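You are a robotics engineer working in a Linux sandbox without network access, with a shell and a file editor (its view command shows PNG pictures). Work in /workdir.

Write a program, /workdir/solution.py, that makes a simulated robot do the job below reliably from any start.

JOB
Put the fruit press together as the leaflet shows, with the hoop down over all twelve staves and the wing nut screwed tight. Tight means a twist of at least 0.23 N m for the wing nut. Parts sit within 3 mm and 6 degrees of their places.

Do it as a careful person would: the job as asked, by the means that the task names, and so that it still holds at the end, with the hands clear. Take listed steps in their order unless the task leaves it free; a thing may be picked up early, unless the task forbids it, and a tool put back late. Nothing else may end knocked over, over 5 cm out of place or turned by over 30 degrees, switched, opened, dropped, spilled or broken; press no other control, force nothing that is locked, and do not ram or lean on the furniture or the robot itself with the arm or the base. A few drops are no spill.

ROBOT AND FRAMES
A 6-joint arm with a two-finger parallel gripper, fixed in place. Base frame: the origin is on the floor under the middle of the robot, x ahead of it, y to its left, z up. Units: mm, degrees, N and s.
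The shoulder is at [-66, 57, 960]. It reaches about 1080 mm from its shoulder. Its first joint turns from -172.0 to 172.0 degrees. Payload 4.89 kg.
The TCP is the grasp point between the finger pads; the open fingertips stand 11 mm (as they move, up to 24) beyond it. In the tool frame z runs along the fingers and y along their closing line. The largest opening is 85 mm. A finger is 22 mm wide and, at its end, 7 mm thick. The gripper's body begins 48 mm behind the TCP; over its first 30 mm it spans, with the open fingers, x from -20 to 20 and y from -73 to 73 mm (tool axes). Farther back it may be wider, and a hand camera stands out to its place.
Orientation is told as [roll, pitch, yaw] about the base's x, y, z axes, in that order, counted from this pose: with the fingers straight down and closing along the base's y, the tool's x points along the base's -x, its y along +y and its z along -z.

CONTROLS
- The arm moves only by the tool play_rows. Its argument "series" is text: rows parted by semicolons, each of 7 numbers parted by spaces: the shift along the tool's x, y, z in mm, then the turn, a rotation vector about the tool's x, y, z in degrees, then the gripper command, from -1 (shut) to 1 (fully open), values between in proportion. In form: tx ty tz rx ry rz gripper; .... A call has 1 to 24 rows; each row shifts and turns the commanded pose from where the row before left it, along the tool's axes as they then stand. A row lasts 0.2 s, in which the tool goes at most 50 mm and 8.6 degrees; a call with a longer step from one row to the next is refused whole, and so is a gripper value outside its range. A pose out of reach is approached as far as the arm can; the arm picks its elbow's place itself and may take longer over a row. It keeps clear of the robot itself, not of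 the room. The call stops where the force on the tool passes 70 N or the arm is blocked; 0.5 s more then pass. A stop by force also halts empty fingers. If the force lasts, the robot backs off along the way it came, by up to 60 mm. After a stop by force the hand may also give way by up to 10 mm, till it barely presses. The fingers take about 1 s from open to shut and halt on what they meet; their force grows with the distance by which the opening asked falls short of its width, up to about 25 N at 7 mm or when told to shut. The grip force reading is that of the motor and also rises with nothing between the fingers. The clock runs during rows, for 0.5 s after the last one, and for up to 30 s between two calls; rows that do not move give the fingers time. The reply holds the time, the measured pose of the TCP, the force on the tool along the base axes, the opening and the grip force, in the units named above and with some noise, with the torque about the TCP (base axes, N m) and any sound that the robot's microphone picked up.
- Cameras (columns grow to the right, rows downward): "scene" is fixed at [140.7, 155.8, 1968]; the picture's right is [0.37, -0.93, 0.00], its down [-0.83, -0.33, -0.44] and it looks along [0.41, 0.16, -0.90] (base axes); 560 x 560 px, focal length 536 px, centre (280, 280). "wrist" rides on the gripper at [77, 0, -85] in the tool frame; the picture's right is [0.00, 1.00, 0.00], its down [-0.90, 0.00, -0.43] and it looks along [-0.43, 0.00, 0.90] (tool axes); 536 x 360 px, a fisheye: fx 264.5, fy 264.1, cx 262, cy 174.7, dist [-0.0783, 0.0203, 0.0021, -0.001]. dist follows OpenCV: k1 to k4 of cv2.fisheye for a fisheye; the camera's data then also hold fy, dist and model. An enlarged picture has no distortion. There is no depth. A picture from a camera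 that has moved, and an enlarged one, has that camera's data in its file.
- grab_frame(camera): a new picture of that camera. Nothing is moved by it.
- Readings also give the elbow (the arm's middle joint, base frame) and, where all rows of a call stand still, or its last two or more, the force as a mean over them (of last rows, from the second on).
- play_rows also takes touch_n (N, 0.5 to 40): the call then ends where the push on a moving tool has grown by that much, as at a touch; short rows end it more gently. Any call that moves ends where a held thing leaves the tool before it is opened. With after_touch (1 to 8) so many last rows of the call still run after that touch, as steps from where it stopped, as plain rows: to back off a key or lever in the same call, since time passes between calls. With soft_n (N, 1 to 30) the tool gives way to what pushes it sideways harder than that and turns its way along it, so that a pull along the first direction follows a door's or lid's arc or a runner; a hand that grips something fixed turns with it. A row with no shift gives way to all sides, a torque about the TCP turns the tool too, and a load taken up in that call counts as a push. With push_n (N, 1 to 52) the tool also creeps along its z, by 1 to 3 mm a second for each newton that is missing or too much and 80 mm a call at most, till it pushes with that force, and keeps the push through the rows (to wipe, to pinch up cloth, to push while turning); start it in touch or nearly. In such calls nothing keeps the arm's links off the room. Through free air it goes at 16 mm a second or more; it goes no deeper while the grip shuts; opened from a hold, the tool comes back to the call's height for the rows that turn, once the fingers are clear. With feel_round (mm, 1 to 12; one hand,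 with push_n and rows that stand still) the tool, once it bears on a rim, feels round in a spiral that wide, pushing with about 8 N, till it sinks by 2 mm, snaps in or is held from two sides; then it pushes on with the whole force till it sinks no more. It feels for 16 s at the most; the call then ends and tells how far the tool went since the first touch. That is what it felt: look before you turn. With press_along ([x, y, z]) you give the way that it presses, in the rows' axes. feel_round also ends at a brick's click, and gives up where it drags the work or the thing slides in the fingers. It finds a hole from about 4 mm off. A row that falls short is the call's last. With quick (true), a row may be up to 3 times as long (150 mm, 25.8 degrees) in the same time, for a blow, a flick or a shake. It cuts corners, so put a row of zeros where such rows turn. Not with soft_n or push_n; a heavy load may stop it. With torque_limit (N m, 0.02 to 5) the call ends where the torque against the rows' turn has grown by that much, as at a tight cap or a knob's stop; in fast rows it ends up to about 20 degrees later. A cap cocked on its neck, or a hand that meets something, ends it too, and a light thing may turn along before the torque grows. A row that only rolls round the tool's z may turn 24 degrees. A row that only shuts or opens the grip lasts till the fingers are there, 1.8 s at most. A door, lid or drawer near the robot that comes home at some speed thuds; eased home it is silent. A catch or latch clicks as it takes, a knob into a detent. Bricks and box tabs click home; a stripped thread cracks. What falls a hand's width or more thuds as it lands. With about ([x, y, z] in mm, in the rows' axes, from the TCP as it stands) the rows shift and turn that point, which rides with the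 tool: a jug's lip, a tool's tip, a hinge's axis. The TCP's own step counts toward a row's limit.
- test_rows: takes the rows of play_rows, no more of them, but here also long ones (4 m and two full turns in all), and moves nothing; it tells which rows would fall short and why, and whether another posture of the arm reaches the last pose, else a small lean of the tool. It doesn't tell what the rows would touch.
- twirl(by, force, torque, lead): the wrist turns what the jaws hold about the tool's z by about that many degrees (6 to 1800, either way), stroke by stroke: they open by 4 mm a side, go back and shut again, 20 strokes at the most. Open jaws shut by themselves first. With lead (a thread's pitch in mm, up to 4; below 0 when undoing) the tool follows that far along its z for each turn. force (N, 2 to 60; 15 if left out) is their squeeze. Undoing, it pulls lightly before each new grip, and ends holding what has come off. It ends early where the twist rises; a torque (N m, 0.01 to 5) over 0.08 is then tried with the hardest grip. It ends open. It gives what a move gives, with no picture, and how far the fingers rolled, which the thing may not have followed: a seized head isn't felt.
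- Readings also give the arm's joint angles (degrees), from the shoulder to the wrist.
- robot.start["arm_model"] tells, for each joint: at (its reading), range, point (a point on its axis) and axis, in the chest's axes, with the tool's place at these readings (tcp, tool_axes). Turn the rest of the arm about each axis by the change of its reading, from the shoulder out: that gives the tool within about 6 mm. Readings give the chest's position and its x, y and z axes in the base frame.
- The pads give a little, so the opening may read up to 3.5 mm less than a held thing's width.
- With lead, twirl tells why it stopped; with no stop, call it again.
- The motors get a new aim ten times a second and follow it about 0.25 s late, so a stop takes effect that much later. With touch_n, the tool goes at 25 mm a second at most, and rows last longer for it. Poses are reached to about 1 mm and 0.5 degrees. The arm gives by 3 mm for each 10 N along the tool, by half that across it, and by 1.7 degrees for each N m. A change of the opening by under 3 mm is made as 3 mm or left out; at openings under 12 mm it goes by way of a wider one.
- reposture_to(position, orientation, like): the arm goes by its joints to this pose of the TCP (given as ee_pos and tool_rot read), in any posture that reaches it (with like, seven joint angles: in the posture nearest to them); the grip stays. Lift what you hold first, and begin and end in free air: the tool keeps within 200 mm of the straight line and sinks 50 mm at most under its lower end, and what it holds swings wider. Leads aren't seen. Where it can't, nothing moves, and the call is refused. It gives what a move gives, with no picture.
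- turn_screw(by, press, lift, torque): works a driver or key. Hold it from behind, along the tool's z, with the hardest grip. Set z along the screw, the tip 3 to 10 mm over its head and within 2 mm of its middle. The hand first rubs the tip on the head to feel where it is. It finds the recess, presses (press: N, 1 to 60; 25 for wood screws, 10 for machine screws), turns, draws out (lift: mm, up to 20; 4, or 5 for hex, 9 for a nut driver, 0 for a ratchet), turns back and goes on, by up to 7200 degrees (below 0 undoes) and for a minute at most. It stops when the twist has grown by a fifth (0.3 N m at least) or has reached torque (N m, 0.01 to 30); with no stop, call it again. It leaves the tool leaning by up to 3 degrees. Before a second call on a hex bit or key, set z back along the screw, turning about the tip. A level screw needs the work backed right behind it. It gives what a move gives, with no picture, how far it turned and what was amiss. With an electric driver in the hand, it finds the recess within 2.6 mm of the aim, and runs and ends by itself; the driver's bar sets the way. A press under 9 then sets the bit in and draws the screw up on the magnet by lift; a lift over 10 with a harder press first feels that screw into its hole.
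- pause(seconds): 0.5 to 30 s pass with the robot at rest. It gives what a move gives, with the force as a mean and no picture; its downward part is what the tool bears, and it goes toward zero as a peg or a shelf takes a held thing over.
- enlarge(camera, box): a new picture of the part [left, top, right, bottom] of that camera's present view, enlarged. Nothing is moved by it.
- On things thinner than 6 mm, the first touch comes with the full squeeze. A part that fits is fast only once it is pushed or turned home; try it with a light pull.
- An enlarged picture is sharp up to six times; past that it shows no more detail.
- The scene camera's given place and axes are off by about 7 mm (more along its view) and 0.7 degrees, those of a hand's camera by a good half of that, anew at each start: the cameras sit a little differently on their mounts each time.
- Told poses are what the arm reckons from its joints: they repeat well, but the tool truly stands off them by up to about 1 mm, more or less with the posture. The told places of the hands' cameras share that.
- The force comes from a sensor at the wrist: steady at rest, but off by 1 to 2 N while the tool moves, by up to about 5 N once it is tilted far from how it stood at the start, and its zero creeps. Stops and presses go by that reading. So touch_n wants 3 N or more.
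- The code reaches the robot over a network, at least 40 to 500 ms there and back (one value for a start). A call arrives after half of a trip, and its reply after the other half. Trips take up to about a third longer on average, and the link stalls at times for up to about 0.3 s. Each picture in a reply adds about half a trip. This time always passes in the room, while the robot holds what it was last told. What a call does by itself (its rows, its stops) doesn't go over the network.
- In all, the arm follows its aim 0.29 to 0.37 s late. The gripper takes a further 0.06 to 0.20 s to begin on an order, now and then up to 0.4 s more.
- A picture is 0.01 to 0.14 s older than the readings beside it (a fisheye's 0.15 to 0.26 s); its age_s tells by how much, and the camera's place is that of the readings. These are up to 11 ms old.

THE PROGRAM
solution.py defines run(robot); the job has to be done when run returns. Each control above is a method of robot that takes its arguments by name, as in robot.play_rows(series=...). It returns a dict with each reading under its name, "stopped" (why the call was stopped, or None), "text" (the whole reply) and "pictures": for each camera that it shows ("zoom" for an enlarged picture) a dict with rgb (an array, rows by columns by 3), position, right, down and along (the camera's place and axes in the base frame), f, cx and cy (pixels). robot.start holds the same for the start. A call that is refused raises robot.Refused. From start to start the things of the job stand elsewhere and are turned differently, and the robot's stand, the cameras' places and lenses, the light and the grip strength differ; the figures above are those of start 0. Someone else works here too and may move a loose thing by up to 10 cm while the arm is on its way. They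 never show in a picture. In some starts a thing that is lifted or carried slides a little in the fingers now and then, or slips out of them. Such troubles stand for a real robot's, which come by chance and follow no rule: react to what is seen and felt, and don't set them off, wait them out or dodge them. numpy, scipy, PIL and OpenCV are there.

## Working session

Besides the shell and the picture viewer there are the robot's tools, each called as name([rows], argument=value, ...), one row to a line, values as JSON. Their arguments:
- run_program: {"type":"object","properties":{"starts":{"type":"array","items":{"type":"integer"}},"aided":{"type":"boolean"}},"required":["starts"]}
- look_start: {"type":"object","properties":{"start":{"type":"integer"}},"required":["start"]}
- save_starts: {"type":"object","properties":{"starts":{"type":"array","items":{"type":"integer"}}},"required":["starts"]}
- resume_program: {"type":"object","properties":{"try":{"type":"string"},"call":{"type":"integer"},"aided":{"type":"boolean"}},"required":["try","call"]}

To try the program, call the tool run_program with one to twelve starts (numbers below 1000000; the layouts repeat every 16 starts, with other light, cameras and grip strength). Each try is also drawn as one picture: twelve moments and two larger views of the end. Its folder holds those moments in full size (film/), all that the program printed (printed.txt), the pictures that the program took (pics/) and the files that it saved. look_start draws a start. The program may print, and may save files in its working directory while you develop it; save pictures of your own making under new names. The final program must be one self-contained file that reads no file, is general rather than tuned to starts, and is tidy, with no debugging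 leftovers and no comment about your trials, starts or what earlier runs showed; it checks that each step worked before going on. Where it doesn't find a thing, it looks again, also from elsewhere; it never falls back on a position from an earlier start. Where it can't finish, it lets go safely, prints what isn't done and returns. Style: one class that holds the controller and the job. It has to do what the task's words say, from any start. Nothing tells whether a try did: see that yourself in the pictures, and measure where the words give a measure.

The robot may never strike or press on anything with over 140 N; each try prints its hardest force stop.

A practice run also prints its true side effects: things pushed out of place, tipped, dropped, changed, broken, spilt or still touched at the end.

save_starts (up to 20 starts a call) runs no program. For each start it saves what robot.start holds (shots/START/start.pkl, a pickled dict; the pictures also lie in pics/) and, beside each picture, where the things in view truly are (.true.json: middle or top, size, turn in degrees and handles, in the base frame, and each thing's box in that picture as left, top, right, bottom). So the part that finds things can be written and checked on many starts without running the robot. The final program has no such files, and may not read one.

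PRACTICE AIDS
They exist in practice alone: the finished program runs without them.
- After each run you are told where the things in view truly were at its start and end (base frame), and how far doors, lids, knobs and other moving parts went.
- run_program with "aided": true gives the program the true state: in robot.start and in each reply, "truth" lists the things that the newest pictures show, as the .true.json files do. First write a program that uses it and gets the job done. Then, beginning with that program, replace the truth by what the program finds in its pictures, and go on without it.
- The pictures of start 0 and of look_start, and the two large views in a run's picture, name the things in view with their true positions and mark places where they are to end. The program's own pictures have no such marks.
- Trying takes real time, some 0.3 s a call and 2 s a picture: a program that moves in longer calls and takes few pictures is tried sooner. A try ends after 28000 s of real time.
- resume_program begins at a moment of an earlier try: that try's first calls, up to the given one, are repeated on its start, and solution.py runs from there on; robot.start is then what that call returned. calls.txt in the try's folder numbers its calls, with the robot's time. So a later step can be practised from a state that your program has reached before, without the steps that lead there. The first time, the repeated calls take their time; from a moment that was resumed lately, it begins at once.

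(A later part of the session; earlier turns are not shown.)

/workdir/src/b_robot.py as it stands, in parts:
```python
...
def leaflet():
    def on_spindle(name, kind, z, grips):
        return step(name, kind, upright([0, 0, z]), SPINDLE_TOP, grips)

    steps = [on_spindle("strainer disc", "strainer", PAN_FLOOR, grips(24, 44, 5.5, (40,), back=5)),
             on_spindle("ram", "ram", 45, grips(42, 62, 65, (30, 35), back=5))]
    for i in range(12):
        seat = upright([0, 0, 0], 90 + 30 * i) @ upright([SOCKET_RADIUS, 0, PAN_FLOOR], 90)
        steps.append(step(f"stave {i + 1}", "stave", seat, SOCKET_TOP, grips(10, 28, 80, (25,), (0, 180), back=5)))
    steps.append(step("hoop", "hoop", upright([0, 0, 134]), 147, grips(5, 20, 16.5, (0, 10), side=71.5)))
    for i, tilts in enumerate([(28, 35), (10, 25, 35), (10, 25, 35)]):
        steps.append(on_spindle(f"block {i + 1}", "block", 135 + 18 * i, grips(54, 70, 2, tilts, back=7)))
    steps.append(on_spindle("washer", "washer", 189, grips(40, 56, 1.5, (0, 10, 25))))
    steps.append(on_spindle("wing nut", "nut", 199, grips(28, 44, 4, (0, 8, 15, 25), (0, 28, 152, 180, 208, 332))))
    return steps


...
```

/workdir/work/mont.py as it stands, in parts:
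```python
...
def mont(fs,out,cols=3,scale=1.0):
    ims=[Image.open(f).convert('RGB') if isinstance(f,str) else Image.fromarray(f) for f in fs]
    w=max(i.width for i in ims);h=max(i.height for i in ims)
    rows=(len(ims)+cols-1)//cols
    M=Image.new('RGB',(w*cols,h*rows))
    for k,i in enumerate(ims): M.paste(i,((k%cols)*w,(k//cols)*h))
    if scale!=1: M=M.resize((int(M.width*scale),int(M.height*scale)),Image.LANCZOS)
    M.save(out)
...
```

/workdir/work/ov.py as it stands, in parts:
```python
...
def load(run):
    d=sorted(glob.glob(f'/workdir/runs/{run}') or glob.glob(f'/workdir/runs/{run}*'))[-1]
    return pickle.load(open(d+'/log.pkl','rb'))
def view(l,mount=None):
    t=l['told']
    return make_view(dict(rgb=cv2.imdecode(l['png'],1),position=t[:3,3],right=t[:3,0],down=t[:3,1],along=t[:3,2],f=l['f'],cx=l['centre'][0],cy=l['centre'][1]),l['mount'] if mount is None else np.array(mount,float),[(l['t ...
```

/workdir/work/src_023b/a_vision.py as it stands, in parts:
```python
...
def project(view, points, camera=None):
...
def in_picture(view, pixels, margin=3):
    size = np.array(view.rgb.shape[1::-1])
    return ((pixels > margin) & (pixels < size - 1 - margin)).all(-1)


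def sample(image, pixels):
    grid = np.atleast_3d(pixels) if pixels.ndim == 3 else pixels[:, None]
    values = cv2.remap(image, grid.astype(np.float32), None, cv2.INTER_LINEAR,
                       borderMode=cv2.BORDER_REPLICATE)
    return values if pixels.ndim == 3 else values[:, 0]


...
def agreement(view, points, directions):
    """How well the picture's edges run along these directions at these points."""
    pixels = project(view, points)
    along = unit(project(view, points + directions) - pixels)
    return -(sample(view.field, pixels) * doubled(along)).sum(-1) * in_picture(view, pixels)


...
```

View /workdir/work/v.png

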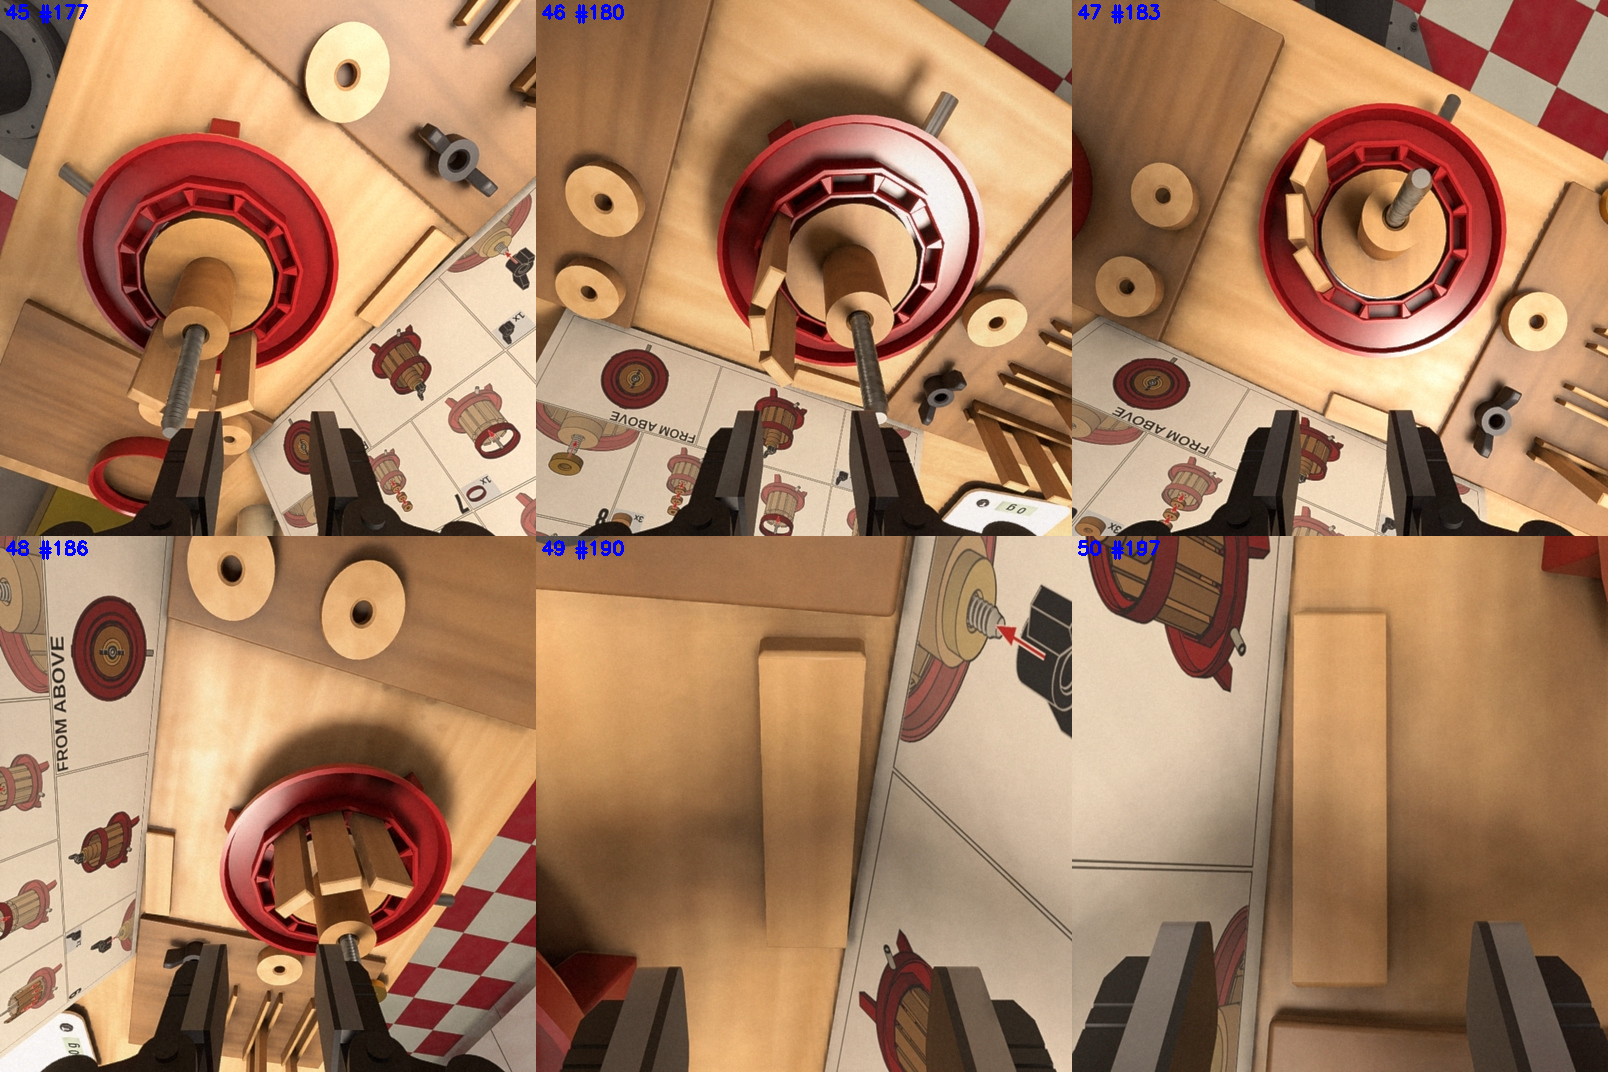

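```bash
cd /workdir/work; cat > lf.py <<'EOF'
from ov import *
import json
def lines_support(V,pts,dirs):
    s=[]
    for v in V:
        px=project(v,pts); ok=in_picture(v,px)
        a=agreement(v,pts,dirs); s.append(np.where(ok,a,np.nan))
    return np.nanmean(s)
for s,rc in ((204,(555,555)),(201,(548.5,606.5)),(202,(455,555)),(211,(455,655)),(215,(405,505))):
    L=load(f'024_start{s}'); lev=L[-1]['pan'][2,3]
    idx=[i for i,l in enumerate(L) if i>5 and l['f']<620 and not l['held']]
    V=[view(L[i],L[-1]['mount']) for i in idx[:45]]
    # bottom edge
    y=np.arange(-480,-120,6.)+rc[1]; res=[]
    for x in np.arange(140,185,1.):
        for z in np.arange(0,16,1.):
            res.append((lines_support(V,np.c_[0*y+x+rc[0],y,0*y+lev+z],np.array([0,1.,0])),x,z))
    res.sort(reverse=True); print(s,'bottom',[tuple(np.round(r,2).tolist()) for r in res[:4]])
    for name,ys in (('right',np.arange(-520,-480,1.5)),('left',np.arange(-120,-70,1.5))):
        res=[]; t=np.arange(10,280,8.)
        for lean in (28,29,30,31,32):
          d=np.array([np.sin(np.radians(lean)),0,np.cos(np.radians(lean))])
          for x in np.arange(150,172,2.):
            for yy in ys: res.append((lines_support(V[::2],np.array([x+rc[0],yy+rc[1],lev])+t[:,None]*d,d),lean,x,yy))
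        res.sort(reverse=True); print('   ',name,[tuple(np.round(r,2).tolist()) for r in res[:3]])
EOF
timeout 560 python lf.py 2>&1 | grep -v Warn
```

```text
204 bottom [(0.65, 150.0, 5.0), (0.63, 150.0, 4.0), (0.62, 149.0, 6.0), (0.62, 151.0, 4.0)]
    right [(0.84, 28.0, 150.0, -509.5), (0.8, 28.0, 150.0, -511.0), (0.77, 29.0, 150.0, -511.0)]
    left [(0.25, 29.0, 150.0, -97.5), (0.24, 28.0, 150.0, -97.5), (0.24, 28.0, 150.0, -90.0)]
201 bottom [(0.7, 152.0, 7.0), (0.67, 152.0, 6.0), (0.67, 151.0, 8.0), (0.67, 153.0, 5.0)]
    right [(0.56, 31.0, 150.0, -509.5), (0.56, 30.0, 150.0, -509.5), (0.54, 29.0, 150.0, -509.5)]
    left [(0.34, 30.0, 150.0, -88.5), (0.34, 29.0, 150.0, -88.5), (0.32, 29.0, 150.0, -90.0)]
202 bottom [(0.69, 149.0, 6.0), (0.69, 151.0, 3.0), (0.69, 148.0, 7.0), (0.69, 152.0, 2.0)]
    right [(0.43, 28.0, 150.0, -500.5), (0.41, 29.0, 150.0, -500.5), (0.41, 29.0, 170.0, -503.5)]
    left [(0.53, 28.0, 150.0, -97.5), (0.52, 29.0, 150.0, -97.5), (0.51, 28.0, 152.0, -97.5)]
211 bottom [(0.63, 151.0, 6.0), (0.62, 151.0, 5.0), (0.61, 151.0, 7.0), (0.61, 150.0, 7.0)]
    right [(0.39, 28.0, 150.0, -512.5), (0.37, 29.0, 150.0, -512.5), (0.35, 30.0, 150.0, -512.5)]
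    left [(0.42, 29.0, 150.0, -91.5), (0.41, 30.0, 150.0, -90.0), (0.4, 29.0, 152.0, -90.0)]
215 bottom [(0.6, 150.0, 7.0), (0.59, 149.0, 8.0), (0.59, 149.0, 9.0), (0.58, 150.0, 6.0)]
    right [(0.64, 30.0, 156.0, -512.5), (0.63, 29.0, 158.0, -512.5), (0.62, 30.0, 152.0, -512.5)]
    left [(0.62, 29.0, 150.0, -91.5), (0.58, 28.0, 150.0, -91.5), (0.58, 30.0, 150.0, -90.0)]
```

```bash
cd /workdir/work; cat > lf2.py <<'EOF'
from ov import *
import json
for s in range(16):
    T=json.load(open(glob.glob(f'/workdir/shots/{s}/pics/*scene.true.json')[0]))
    T=T if isinstance(T,list) else T['things'] if 'things' in T else list(T.values())[0]
    S=[t for t in T if 'stave' in t['name']]; c=np.mean([t['centre'][:2] for t in S],0)
    rel=lambda n:[ (np.array(t['centre'][:2])-c).round().astype(int).tolist() for t in T if n in t['name']]
    print(s,len(S),c.round(),{t['turn'] if 'turn' in t else t.get('yaw') for t in S},'pan',rel('pan'),'hoop',rel('hoop'),'ram',rel('ram'),'str',rel('strainer'))
ims=[]
for s,rc in ((204,(555,555)),(202,(455,555)),(215,(405,505))):
    L=load(f'024_start{s}'); lev=L[-1]['pan'][2,3]
    acc=[]
    for l in L[6:13]:
        v=view(l,L[-1]['mount']); 
        steps=np.arange(-250,250,1.); ys=np.arange(-850,150,1.)
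        grid=np.stack(np.meshgrid(rc[0]+steps,rc[1]+ys,[lev+10],indexing='ij'),-1)[:,:,0]
        px=project(v,grid); im=sample(v.rgb,px).astype(float); im[~in_picture(v,px)]=np.nan; acc.append(im)
    im=np.nan_to_num(np.nanmedian(acc,0)).astype(np.uint8).copy()
    for y in range(-800,150,50): cv2.line(im,(y+850,0),(y+850,8),(0,0,255)); cv2.putText(im,str(y),(y+835,20),0,.35,(0,0,255))
    for x in range(-200,250,50): cv2.line(im,(0,x+250),(8,x+250),(0,0,255)); cv2.putText(im,str(x),(10,x+254),0,.35,(0,0,255))
    ims.append(im)
mont(ims,'v.png',1)
EOF
python lf2.py 2>&1 | grep -v -i "warn\|nan"
```

```text
0 12 [605. 555.] {-90.0} pan [[4, -299]] hoop [[68, -626]] ram [[-88, -648]] str [[-127, -500]]
1 12 [605. 555.] {-90.0} pan [[-35, -317]] hoop [[68, -626]] ram [[-79, -657]] str [[-88, -512]]
2 12 [505. 655.] {-90.0} pan [[0, -305]] hoop [[68, -626]] ram [[-130, -663]] str [[-115, -510]]
3 12 [455. 655.] {-90.0} pan [[0, -305]] hoop [[68, -626]] ram [[-117, -680]] str [[-112, -493]]
4 12 [505. 605.] {-90.0} pan [[-11, -302]] hoop [[68, -626]] ram [[-121, -652]] str [[-105, -494]]
5 12 [402. 552.] {-90.0, -89.0} pan [[-7, -306]] hoop [[73, -626]] ram [[-106, -700]] str [[-84, -512]]
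6 12 [555. 655.] {-90.0} pan [[17, -301]] hoop [[68, -626]] ram [[-134, -681]] str [[-121, -527]]
7 12 [405. 505.] {-90.0} pan [[12, -324]] hoop [[68, -626]] ram [[-89, -671]] str [[-90, -529]]
8 12 [555. 605.] {-90.0} pan [[-6, -309]] hoop [[68, -626]] ram [[-118, -678]] str [[-88, -512]]
9 12 [548. 606.] {-90.0} pan [[-2, -306]] hoop [[73, -626]] ram [[-123, -670]] str [[-84, -512]]
10 12 [455. 555.] {-90.0} pan [[-55, -323]] hoop [[68, -626]] ram [[-88, -648]] str [[-88, -512]]
11 12 [505. 655.] {-90.0} pan [[9, -317]] hoop [[68, -626]] ram [[-86, -674]] str [[-115, -520]]
12 12 [555. 555.] {-90.0} pan [[-35, -298]] hoop [[68, -626]] ram [[-115, -683]] str [[-133, -503]]
13 12 [405. 505.] {-90.0} pan [[-31, -295]] hoop [[68, -626]] ram [[-115, -647]] str [[-108, -494]]
14 12 [493. 496.] {-89.0} pan [[5, -309]] hoop [[81, -625]] ram [[-64, -700]] str [[-95, -521]]
15 12 [449. 502.] {-89.0} pan [[15, -286]] hoop [[76, -626]] ram [[-112, -680]] str [[-81, -514]]
```

View /workdir/work/v.png

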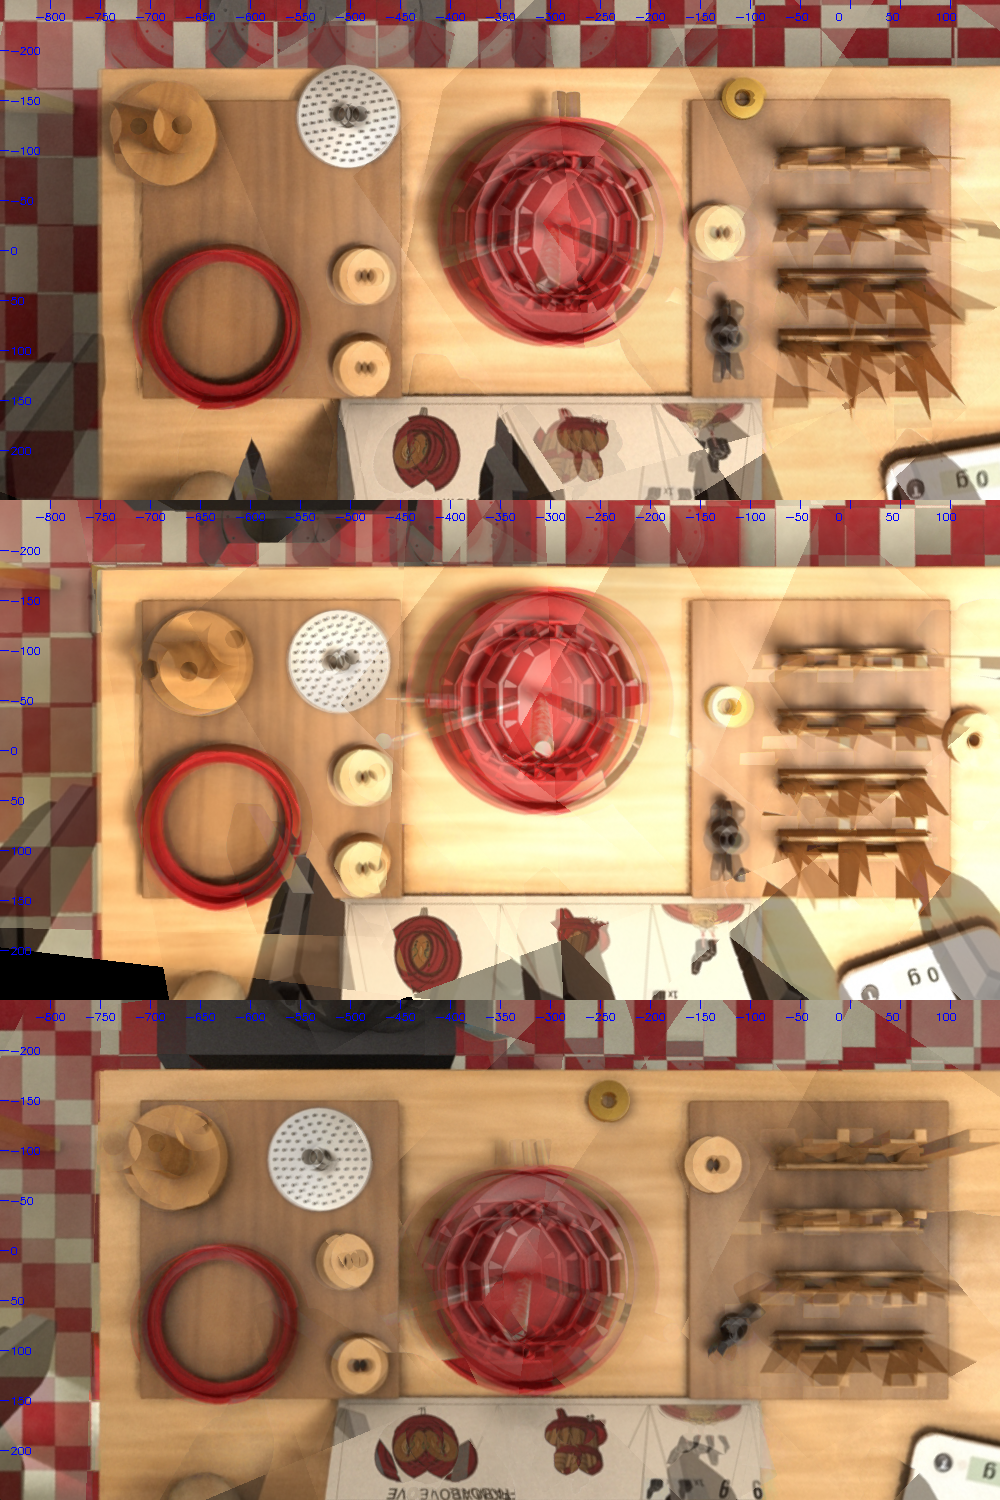

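```bash
cd /workdir && ls && wc -l src/*.py && cat src/a_vision.py
```

```text
pics
runs
shots
solution.py
src
start0
work
  517 src/a_vision.py
  920 src/b_robot.py
  128 src/dev.py
 1565 total
"""Puts the fruit press together in the leaflet's order.

Every part is found by fitting its outline to pictures of the hand camera, which is first
calibrated on the pan. A part is measured again in the fingers before it is set in, and is
lowered by touch. The hand leans, so that the tall spindle passes beside its palm.

Lengths are in mm and angles in degrees. Poses are 4 x 4 matrices; a part's frame lies in the
middle of its underside, with z along its axis.
"""
from contextlib import suppress
from functools import lru_cache
from itertools import combinations, islice, product
from types import SimpleNamespace

import cv2
import numpy as np
from scipy.ndimage import maximum_filter
from scipy.spatial.transform import Rotation

# ---------------------------------------------------------------------------------- shapes

PAN_FLOOR, SOCKET_TOP, SPINDLE_TOP = 42.0, 62.0, 216.5
SOCKET_RADIUS = 62.0
BOARD = 10.0
STAVE = (-12.6, 12.6, -4.6, 4.6, 0.4, 104.6)
STAVE_MIDDLE = np.array([0, 0, 52.5])
RACK_BOARD = [(-149, 149, -159, 99, -BOARD, 0)]
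RACK_RAILS = [(x + side - 2.6, x + side + 2.6, -74, 74, 0, 18) for x in (-90, -30, 30, 90) for side in (-8, 8)]


def shape(height, radius, solids, circles=(), sides=(), lines=()):
    """A part's model. Solids are rings (r0, r1, z0, z1) or boxes (x0, x1, y0, y1, z0, z1); its
    outline is made of circles (r, z), cylinder sides (r, z0, z1) and groups of straight lines."""
    return SimpleNamespace(height=height, radius=radius, solids=solids, circles=circles,
                           sides=sides, lines=lines)


def at_each_socket(*lines):
    """Lines given for one socket, repeated for all twelve."""
    return [Rotation.from_euler("z", angle, degrees=True).apply(line)
            for angle in range(0, 360, 30) for line in lines]


def mirrored(*ends):
    """A line and its mirror images in the part's two upright planes of symmetry."""
    return list({tuple(sorted((i * x, j * y, z) for x, y, z in ends)) for i in (-1, 1) for j in (-1, 1)})


SHAPES = {
    "pan": shape(
        SPINDLE_TOP, 102,
        [(0, 101, 28, PAN_FLOOR), (98.2, 101.4, 28, 55), (54.8, 55.8, 28, 61), (69.5, 71, 28, 61.4), (0, 5.5, 28, 216.1)],
        circles=[(101.8, 55.8), (97.7, 55.8), (4, SPINDLE_TOP)], sides=[(5.7, 150, 208)],
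        lines=[at_each_socket([(r, -12, z), (r, 12, z)])
               for r, z in ((53.5, 62), (56.6, 60.4), (67.4, 60.4), (71.4, 62))]
        + [at_each_socket(*[[(58, y, 60.4), (66, y, 60.4)] for y in (-13.4, 13.4)])]),
    "spout": shape(
        48, 128, [(100, 128, -5, 5, 37, 47)],
        lines=[[[(104, y, 42), (126, y, 42)]] for y in (-6, 6)] + [[[(128, -5, 45), (128, 5, 45)]]]),
    "strainer": shape(
        19, 51, [(7, 51, 0, 3), (7, 12, 0, 19)],
        circles=[(51, 3), (12, 19), (7.7, 19)], sides=[(12, 5, 17)]),
    "ram": shape(
        90, 50, [(7, 50, 0, 18.3), (7, 21, 0, 90)],
        circles=[(50, 18.3), (21, 90), (8.7, 90), (6.6, 88)], sides=[(21, 25, 85)]),
    "stave": shape(
        105, 14, [STAVE],
        lines=[mirrored((-12.7, 4.7, z), (12.7, 4.7, z)) + mirrored((12.7, -4.7, z), (12.7, 4.7, z))
               for z in (104.7, 0.3)] + [mirrored((12.8, 4.9, 22), (12.8, 4.9, 102))]),
    "held stave": shape(
        105, 14, [STAVE],
        lines=[mirrored((x, -3.6, z), (x, 3.6, z)) for x, z in ((11.8, 105), (13, 103.8), (12.8, 0.8))]
        + [mirrored((12.8, 4.9, z0), (12.8, 4.9, z1)) for z0, z1 in ((2, 14), (20, 80))]),
    "hoop": shape(
        28, 74, [(69.5, 74, 0, 27.4), (60, 74, 13, 15)],
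        circles=[(74, 28), (71.7, 28), (69.2, 25.5), (59.7, 15)]),
    "block": shape(
        18, 27, [(7.5, 27, 0, 18)],
        circles=[(27, 18), (8.7, 18), (6.7, 16)], sides=[(27, 3, 15)]),
    "washer": shape(
        10, 20, [(7.3, 20, 0, 10)],
        circles=[(20, 10), (8, 10), (6.8, 8.6)], sides=[(20, 2, 8)]),
    "nut": shape(
        32, 34, [(7, 14, 0, 22.5), *[(*x, -3.9, 3.9, *z) for x0, x1, z in (
            (14, 20, (8.5, 22.5)), (20, 25, (10.5, 27)), (25, 33.2, (13, 30.6))) for x in ((x0, x1), (-x1, -x0))]],
        circles=[(13.9, 22.5), (7.9, 22.5), (6.4, 21), (14.1, 0.3)], sides=[(14.1, 2, 20)],
        lines=[mirrored((15, 4.2, 23.5), (24.5, 4.2, 31)), mirrored((15, 4.2, 6.2), (32, 4.2, 12.2)),
               mirrored((33.4, 4.2, 14), (33.4, 4.2, 30)),
               mirrored((26, 4.2, 31), (33, 4.2, 31)) + mirrored((33.6, -3, 31), (33.6, 3, 31))]),
}


# -------------------------------------------------------------------------------- geometry

def turn(vector):
    return cv2.Rodrigues(np.radians(np.array(vector, float)))[0]


def turn_vector(rotation):
    return Rotation.from_matrix(rotation).as_rotvec(degrees=True)


def unit(vectors):
    return vectors / (np.linalg.norm(vectors, axis=-1, keepdims=True) + 1e-9)


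def frame(position=(0, 0, 0), rotation=np.eye(3)):
    pose = np.eye(4)
    pose[:3, :3], pose[:3, 3] = rotation, position
    return pose


def upright(position, yaw=0.0):
    return frame(position, turn([0, 0, yaw]))


def shifted(pose, by):
    return frame(by) @ pose


def nudged(pose, step):
    """The pose after a shift and a turn along its own axes."""
    return pose @ frame(step[:3], turn(step[3:]))


def inverse(pose):
    return frame(-pose[:3, :3].T @ pose[:3, 3], pose[:3, :3].T)


def carry(pose, points):
    return np.asarray(points, float) @ pose[:3, :3].T + pose[:3, 3]


def yaw_of(pose):
    return np.degrees(np.arctan2(-pose[0, 1], pose[1, 1]))


def lean_of(pose):
    return np.degrees(np.arccos(np.clip(pose[2, 2], -1, 1)))


def wrap(angle, period=360.0):
    return (angle + period / 2) % period - period / 2


def apart(a, b):
    """The level distance between two poses."""
    return np.linalg.norm(a[:2, 3] - b[:2, 3])


def distance(bodies, points):
    """The signed distance of each point from the nearest of the bodies, given as (pose, solids)."""
    nearest = np.full(points.shape[:-1], np.inf)
    for pose, solids in bodies:
        x, y, z = np.moveaxis(carry(inverse(pose), points), -1, 0)
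        for solid in solids:
            along = (np.hypot(x, y), z) if len(solid) == 4 else (x, y, z)
            bounds = [-np.inf, *solid[1:]] if len(solid) == 4 and solid[0] == 0 else solid
            gaps = np.array([np.maximum(low - v, v - high)
                             for v, low, high in zip(along, bounds[::2], bounds[1::2])])
            outside = np.sqrt((np.maximum(gaps, 0) ** 2).sum(0))
            nearest = np.minimum(nearest, outside + np.minimum(gaps.max(0), 0))
    return nearest


def skin(solids, spacing=8.0):
    """Points over the surfaces of the solids."""
    def steps(low, high):
        return np.linspace(low, high, int(np.ceil((high - low) / spacing)) + 1)

    points = []
    for solid in solids:
        if len(solid) == 4:
            angles = steps(0, 2 * np.pi * solid[1]) / solid[1]
            points += [(solid[1] * np.cos(a), solid[1] * np.sin(a), z)
                       for a in angles for z in steps(*solid[2:])]
        else:
            grid = np.stack(np.meshgrid(*map(steps, solid[::2], solid[1::2])), -1).reshape(-1, 3)
            points += list(grid[((grid == solid[::2]) | (grid == solid[1::2])).any(1)])
    return np.array(points)


# --------------------------------------------------------------------------------- pictures

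def make_view(picture, mount=None, blockers=()):
    """A picture with its camera's pose; mount corrects the told pose, blockers hide things."""
    told = frame(picture["position"], np.c_[picture["right"], picture["down"], picture["along"]])
    image = cv2.GaussianBlur(np.sqrt(picture["rgb"].astype(np.float32)) * 16, (0, 0), 0.8)
    return SimpleNamespace(
        rgb=picture["rgb"], image=image, field=edge_field(image), told=told, blockers=blockers,
        pose=told if mount is None else nudged(told, mount), f=picture["f"],
        centre=np.array([picture["cx"], picture["cy"]]), lens=picture.get("dist"))


def project(view, points, camera=None):
    local = carry(inverse(view.pose if camera is None else camera), points)
    flat = local[..., :2] / np.maximum(local[..., 2:], 1.0)
    if view.lens is not None:
        spread = np.linalg.norm(flat, axis=-1, keepdims=True) + 1e-9
        angle = np.arctan(spread)
        flat = flat / spread * angle * np.polyval([*view.lens[::-1], 1], angle ** 2)
    return flat * view.f + view.centre


def pixel_size(view, point):
    return np.linalg.norm(point - view.pose[:3, 3]) / view.f


def in_picture(view, pixels, margin=3):
    size = np.array(view.rgb.shape[1::-1])
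    return ((pixels > margin) & (pixels < size - 1 - margin)).all(-1)


def sample(image, pixels):
    grid = np.atleast_3d(pixels) if pixels.ndim == 3 else pixels[:, None]
    values = cv2.remap(image, grid.astype(np.float32), None, cv2.INTER_LINEAR,
                       borderMode=cv2.BORDER_REPLICATE)
    return values if pixels.ndim == 3 else values[:, 0]


def edge_field(image):
    """Per pixel, the doubled direction of the colour gradient, of length 0 (flat) to 1 (an edge)."""
    gx, gy = (cv2.Sobel(image, cv2.CV_32F, *order, scale=1 / 8) for order in ((1, 0), (0, 1)))
    field = np.dstack([(gx * gx - gy * gy).sum(2), 2 * (gx * gy).sum(2)])
    square = np.linalg.norm(field, axis=2, keepdims=True) + 1e-6
    return field / (square + max(2.0, 6 * float(np.median(square))))


def doubled(normals):
    return np.stack([normals[..., 0] ** 2 - normals[..., 1] ** 2,
                     2 * normals[..., 0] * normals[..., 1]], -1)


@lru_cache(maxsize=None)
def fixed_outline(kind):
    """Rows of point, direction and group number along a part's circles and lines."""
    rows = []
    for group, (r, z) in enumerate(SHAPES[kind].circles):
        for a in np.linspace(0, 2 * np.pi, int(20 + r), endpoint=False):
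            rows.append([r * np.cos(a), r * np.sin(a), z, -np.sin(a), np.cos(a), 0, group])
    for group, lines in enumerate(SHAPES[kind].lines, len(SHAPES[kind].circles)):
        for start, end in np.array(lines, float):
            length = np.linalg.norm(end - start)
            count = int(2.5 + length / 6) if kind == "pan" else int(3 + length / 5)
            rows += [[*(start + (end - start) * (i + 0.5) / count), *(end - start) / length, group]
                     for i in range(count)]
    return np.array(rows)


def outline(view, kind, pose, others=()):
    """The points, directions and groups of the part's outline that the view can see."""
    eye = carry(inverse(pose), view.pose[:3, 3])
    rows = [fixed_outline(kind)]
    for r, z0, z1 in SHAPES[kind].sides:
        if np.hypot(*eye[:2]) > 1.5 * r:
            for side in (-1, 1):
                a = np.arctan2(eye[1], eye[0]) + side * np.arccos(r / np.hypot(*eye[:2]))
                rows.append([[r * np.cos(a), r * np.sin(a), z, 0, 0, 1, rows[0][-1, 6] + 1]
                             for z in np.linspace(z0, z1, int(3 + (z1 - z0) / 5))])
    rows = np.vstack(rows)
    rows = rows[in_picture(view, project(view, carry(pose, rows[:, :3])))]
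    points = carry(pose, rows[:, :3])
    rays = view.pose[:3, 3] - points
    lengths = np.linalg.norm(rays, axis=1)
    near = np.cumsum(np.linspace(0.8, 7, 44))[:, None, None] * rays / lengths[:, None] + points
    seen = distance([(pose, SHAPES[kind].solids)], near).min(0, initial=1) > -0.05
    others = [body for body in others if apart(body[0], pose) < 260]
    seen &= distance(others, near).min(0, initial=9) > 1.0
    if view.blockers:
        far = np.minimum(np.linspace(40, 160, 25)[:, None], lengths) / lengths
        seen &= distance(view.blockers, view.pose[:3, 3] - far[..., None] * rays).min(0, initial=9) > 0.3
    return rows[seen, :3], rows[seen, 3:6], rows[seen, 6].astype(int)


def traced(view, pose, points, directions):
    """Where outline points lie in the picture, and the outline's normals there."""
    pixels = project(view, carry(pose, points))
    along = unit(project(view, carry(pose, points + 0.5 * directions)) - pixels)
    return pixels, np.stack([-along[..., 1], along[..., 0]], -1)


def nearest_edges(view, pixels, normals, reach):
    """For each pixel, the offset along its normal to the likeliest edge, and whether one is there."""
    offsets = np.arange(-np.ceil(reach) - 1.5, np.ceil(reach) + 1.6, 0.5)
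    along = np.c_[-normals[:, 1], normals[:, 0]]
    profile = sum(sample(view.image, (pixels + k * along)[:, None] + offsets[:, None] * normals[:, None])
                  for k in (-1.5, 0, 1.5)) / 3
    slope = np.linalg.norm(profile[:, 2:] - profile[:, :-2], axis=2)
    before, here, after = slope[:, :-2], slope[:, 1:-1], slope[:, 2:]
    offsets = offsets[2:-2]
    merit = np.where((here >= before) & (here > after) & (here > 2),
                     np.sqrt(here) * np.exp(-(offsets / reach) ** 2), 0)
    rows, best = np.arange(len(pixels)), merit.argmax(1)
    before, here, after = before[rows, best], here[rows, best], after[rows, best]
    fine = 0.25 * (before - after) / np.minimum(before - 2 * here + after, -1e-6)
    return offsets[best] + fine, merit[rows, best] > 0


def support(views, kind, pose, others=()):
    """How well the pictures show the part's outline at this pose: about 0 (not) to 1 (fully)."""
    values, groups = [], []
    for view in views:
        points, directions, group = outline(view, kind, pose, others)
        if len(points):
            pixels, normals = traced(view, pose, points, directions)
            offset, found = nearest_edges(view, pixels, normals, 1.5)
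            close = found * np.exp(-(offset / max(1.0, 0.6 / pixel_size(view, pose[:3, 3]))) ** 2)
            there = pixels + (found * offset)[:, None] * normals
            values.append(close * (sample(view.field, there) * doubled(normals)).sum(1))
            groups.append(group)
    if sum(map(len, values)) < 16:
        return 0.0
    values, groups = np.concatenate(values), np.concatenate(groups)
    weights = 1 / np.sqrt(np.bincount(groups)[groups])
    return float(np.average(values, weights=weights))


def fit(views, kind, pose, spread, others=(), start=np.zeros(6), pivot=np.zeros(3), mount=None,
        reaches=(2.0, 1.2, 0.7, 0.5)):
    """Draws the part's outline onto the pictures' edges, beginning one step (start) from the pose.
    spread is the doubt about the pose along and about its own axes, which go through the pivot.
    With mount, the camera's mount is fitted too, in place."""
    spread = np.r_[spread, [5, 5, 5, 0.5, 0.5, 0.5] if mount is not None else np.zeros(6)]
    free = np.flatnonzero(spread)
    state = np.r_[start, np.zeros(6) if mount is None else mount]

    def pose_at(state):
        return nudged(pose @ frame(pivot), state[:6]) @ frame(-pivot)

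    def pixels_at(view, points, state):
        camera = None if mount is None else nudged(view.told, state[6:])
        return project(view, carry(pose_at(state), points), camera)

    outlines = [outline(view, kind, pose_at(state), others) for view in views]
    for reach in reaches:
        slopes, misses = [np.zeros((0, len(free)))], [np.zeros(0)]
        for view, (points, directions, _) in zip(views, outlines):
            if len(points) < 6:
                continue
            pixels, normals = traced(view, pose_at(state), points, directions)
            pixel = pixel_size(view, carry(pose, points.mean(0)))
            offset, found = nearest_edges(view, pixels, normals, max(1.3, reach / pixel))
            moved = [((pixels_at(view, points, state + 0.01 * np.eye(12)[i]) - pixels) * normals).sum(1)
                     for i in free]
            slopes.append(np.array(moved).T[found] * pixel / 0.01)
            misses.append(offset[found] * pixel)
        slopes, misses, step = np.vstack(slopes), np.concatenate(misses), np.zeros(len(free))
        for scale in reach * np.array([1, 0.6, 0.4, 0.3, 0.3]):
            weighted = slopes.T / (1 + ((misses - slopes @ step) / scale) ** 2) / 0.5 ** 2
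            step = np.linalg.solve(weighted @ slopes + np.diag(spread[free] ** -2.0),
                                   weighted @ misses - state[free] / spread[free] ** 2)
        state[free] += step
        if mount is not None:
            mount[:] = state[6:]
            for view in views:
                view.pose = nudged(view.told, mount)
    return pose_at(state)


def refine(views, kind, pose, spread, others=(), pivot=np.zeros(3), tries=2):
    """The part's pose and its support, searched for within 2.5 spreads of the given pose."""
    spread = np.array(spread, float)
    lever = np.sqrt(((fixed_outline(kind)[:, None, :3] - pivot) ** 2 * (1 - np.eye(3))).sum(2).max(0))
    travel = 2.5 * spread * np.r_[1, 1, 1, np.radians(lever)]
    grain = next(g for g in np.arange(0.6, 9, 0.2) if np.prod(2 * (travel // g) + 1) < 5000)
    axes = [np.arange(-n, n + 1) * 2.5 * s / max(n, 1) for n, s in zip(travel // grain, spread)]
    steps = np.stack(np.meshgrid(*axes, indexing="ij"), -1).reshape(-1, 6)
    rotations = Rotation.from_rotvec(steps[:, 3:], degrees=True).as_matrix()
    scores = -0.004 * ((steps / np.maximum(spread, 1e-6)) ** 2).sum(1)
    for view in views:
        points, directions, groups = outline(view, kind, pose, others)
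        keep = slice(None, None, len(points) // 150 + 1)
        points, directions, groups = points[keep], directions[keep], groups[keep]
        if len(points) > 5:
            normals = traced(view, pose, points, directions)[1]
            moved = (points - pivot) @ rotations.transpose(0, 2, 1) + pivot + steps[:, None, :3]
            field = cv2.GaussianBlur(view.field, (0, 0), 0.4 * grain / pixel_size(view, pose[:3, 3]))
            meeting = (sample(field, project(view, carry(pose, moved))) * doubled(normals)).sum(2)
            scores += np.average(meeting, 1, 1 / np.sqrt(np.bincount(groups)[groups])) / len(views)
    scores = scores.reshape([len(axis) for axis in axes])
    peaks = np.flatnonzero(scores == maximum_filter(scores, 3))
    fits = [fit(views, kind, pose, spread, others, steps[i], pivot, reaches=(grain, 0.8, 0.6, 0.5))
            for i in peaks[np.argsort(-scores.flat[peaks])][:tries]]
    return max(((support(views, kind, found, others), found) for found in fits), key=lambda item: item[0])


def plan_view(view, centre, half, z, pixel):
    """The picture as seen from straight above on the level z; rows run along x, columns along y."""
    steps = np.arange(-half, half, pixel)
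    grid = np.stack(np.meshgrid(centre[0] + steps, centre[1] + steps, [z], indexing="ij"), -1)[:, :, 0]
    pixels = project(view, grid)
    coarse = pixel / pixel_size(view, [*centre[:2], z])
    image = cv2.GaussianBlur(view.image, (0, 0), 0.4 * coarse) if coarse > 1.5 else view.image
    return sample(image, pixels), in_picture(view, pixels), grid


def scan(view, kind, centre, half, levels, yaws=(0.0,), pixel=1.2, count=6):
    """The likeliest upright poses of a part on the given levels, as (score, pose), best first."""
    rows = fixed_outline(kind)
    rows = rows[(np.abs(rows[:, 5]) < 0.7) & (rows[:, 2] > 1) & (rows[:, 2] < 200)]
    heights = np.where(rows[:, 5] == 0, rows[:, 2], np.round(rows[:, 2] / 6) * 6)
    weights = 1 / np.sqrt(np.bincount(rows[:, 6].astype(int))[rows[:, 6].astype(int)])
    size = int(np.hypot(rows[:, 0], rows[:, 1]).max() / pixel) + 2
    found = []
    for level in levels:
        scores = np.zeros(len(yaws), object)
        for z in np.unique(heights):
            image, valid, grid = plan_view(view, centre, half + size * pixel, level + z, pixel)
            field = cv2.GaussianBlur(edge_field(image) * valid[..., None], (0, 0), 0.6)
            layer = heights == z
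            for i, yaw in enumerate(yaws):
                spots = np.rint(rows[layer, :3] @ turn([0, 0, yaw]).T / pixel).astype(int) + size
                normals = unit((rows[layer, 3:6] @ turn([0, 0, yaw]).T)[:, :2] * [1, -1])
                kernel = np.zeros((2 * size + 1, 2 * size + 1, 2), np.float32)
                np.add.at(kernel, (spots[:, 0], spots[:, 1]), doubled(normals) * weights[layer, None])
                scores[i] = scores[i] + cv2.matchTemplate(field, kernel, cv2.TM_CCORR)
        scores = np.array(list(scores)) / weights.sum()
        best = scores.max(0)
        for i, j in np.argwhere((best == maximum_filter(best, int(14 / pixel))) & (best > 0.15)):
            found.append((float(best[i, j]), upright([*grid[i + size, j + size, :2], level],
                                                     yaws[scores[:, i, j].argmax()])))
    return sorted(found, key=lambda item: -item[0])[:count]


# ---------------------------------------------------------------------- staves in any pose

def edge_rays(view):
    """The rays through both ends of each straight edge in the picture."""
    finder = cv2.createLineSegmentDetector(cv2.LSD_REFINE_STD, quant=0.7)
    ends = finder.detect(cv2.cvtColor(view.rgb, cv2.COLOR_RGB2GRAY))[0]
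    ends = np.zeros((0, 2, 2)) if ends is None else ends.reshape(-1, 2, 2)
    ends = ends[np.linalg.norm(ends[:, 0] - ends[:, 1], axis=1) > 22]
    return np.dstack([(ends - view.centre) / view.f, np.ones((len(ends), 2))]) @ view.pose[:3, :3].T


def agreement(view, points, directions):
    """How well the picture's edges run along these directions at these points."""
    pixels = project(view, points)
    along = unit(project(view, points + directions) - pixels)
    return -(sample(view.field, pixels) * doubled(along)).sum(-1) * in_picture(view, pixels)


def better_part(scores):
    """The mean over the views, counting the worst one only a little: it may show a hidden side."""
    return np.average(np.sort(scores, 0), 0, [0.2] + [1] * (len(scores) - 1))


def space_edges(views, low, high):
    """Pairs of point and direction: where straight edges of two views meet between these corners."""
    found = []
    for (a, rays_a), (b, rays_b) in combinations([(view.pose[:3, 3], edge_rays(view)) for view in views], 2):
        planes_a, planes_b = (unit(np.cross(rays[:, 0], rays[:, 1])) for rays in (rays_a, rays_b))
        i, j = np.nonzero(np.abs(planes_a @ planes_b.T) < 0.99)
        ends = np.hstack([eye + rays * (planes @ (other - eye))[:, None, None] / (rays @ planes[..., None] + 1e-9)
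                          for eye, other, rays, planes in ((a, b, rays_a[i], planes_b[j]),
                                                           (b, a, rays_b[j], planes_a[i]))])
        way = unit(ends[:, 1] - ends[:, 0])
        along = (ends * way[:, None]).sum(2)
        span = np.ptp(along, axis=1)
        shared = np.abs(along[:, ::2] - along[:, 1::2]).sum(1) - span
        good = ((ends > low) & (ends < high)).all((1, 2)) & (span < 130) & (shared > 15)
        found.append(np.stack([ends.mean(1), way], 1)[good])
    return np.vstack(found)


def long_edges(views, edges, count=150):
    """The middles and directions of those edges that all views bear out best over a stave's length."""
    points = edges[:, :1] + np.arange(-90, 91, 3.0)[:, None] * edges[:, 1:]
    scores = better_part([cv2.blur(agreement(view, points, edges[:, 1:]), (35, 1))[:, 17:-17] for view in views])
    middles, ways = points[np.arange(len(edges)), 17 + scores.argmax(1)], edges[:, 1]
    kept = []
    for i in np.argsort(-scores.max(1)):
        gaps = middles[kept] - middles[i]
        twins = (np.linalg.norm(gaps, axis=1) < 25) & (np.linalg.norm(np.cross(gaps, ways[i]), axis=1) < 3)
        if len(kept) < count and not (twins & (np.abs(ways[kept] @ ways[i]) > 0.998)).any():
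            kept.append(i)
    return zip(middles[kept], ways[kept])


def stave_along(views, middle, way):
    """The score and pose of the likeliest stave that has one of its long edges on this line."""
    rows, halves = fixed_outline("stave")[::2], np.array([12.6, 4.6, 52])
    points, groups = rows[:, :3] - STAVE_MIDDLE, rows[:, 6].astype(int)

    def score(view, rotations, middles):
        eyes = (view.pose[:3, 3] - middles)[:, None] @ rotations
        facing = ((np.abs(points) > halves) & (np.sign(points) * eyes > halves)).any(2)
        back = rotations.transpose(0, 2, 1)
        return np.average(agreement(view, points @ back + middles[:, None], rows[:, 3:6] @ back), 1,
                          (facing + 1e-9) / np.sqrt(np.bincount(groups)[groups]))

    along = Rotation.align_vectors([way], [[0, 0, 1]])[0].as_matrix()
    rotations = np.array([along @ turn([0, 0, roll]) for roll in range(0, 360, 8)] * 2)
    middles = middle + (rotations @ np.repeat([[12.8, 4.9, 0], [-12.8, 4.9, 0]], 45, 0)[..., None])[..., 0]
    best = np.argsort(-better_part([score(view, rotations, middles) for view in views]))[:4]
    slides = np.arange(-36, 37, 1.5)[:, None] * way
    rotations, middles = np.repeat(rotations[best], len(slides), 0), (middles[best, None] + slides).reshape(-1, 3)
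    scores = better_part([score(view, rotations, middles) for view in views])
    best = scores.argmax()
    return scores[best], frame(middles[best], rotations[best]) @ frame(-STAVE_MIDDLE)


def find_staves(views, low, high, others):
    """The supports and poses of staves that lie any way between these corners, best first."""
    def distinct(options, gap):
        kept = []
        for score, pose in sorted(options, key=lambda option: -option[0]):
            if all(np.linalg.norm((pose - other) @ [*STAVE_MIDDLE, 1]) > gap for _, other in kept):
                kept.append((score, pose))
        return kept

    edges = space_edges(views, low, high)
    edges = edges[distance(others, edges[:, 0]) > 2.5][:30000]
    guesses = [stave_along(views, *edge) for edge in long_edges(views, edges)] if len(edges) else []
    poses = [fit(views, "stave", pose, [2, 2, 2, 2, 2, 6], others, pivot=STAVE_MIDDLE)
             for _, pose in distinct(guesses, 3)[:30]]
    return distinct([(support(views, "stave", pose, others), pose) for pose in poses], 9)
```

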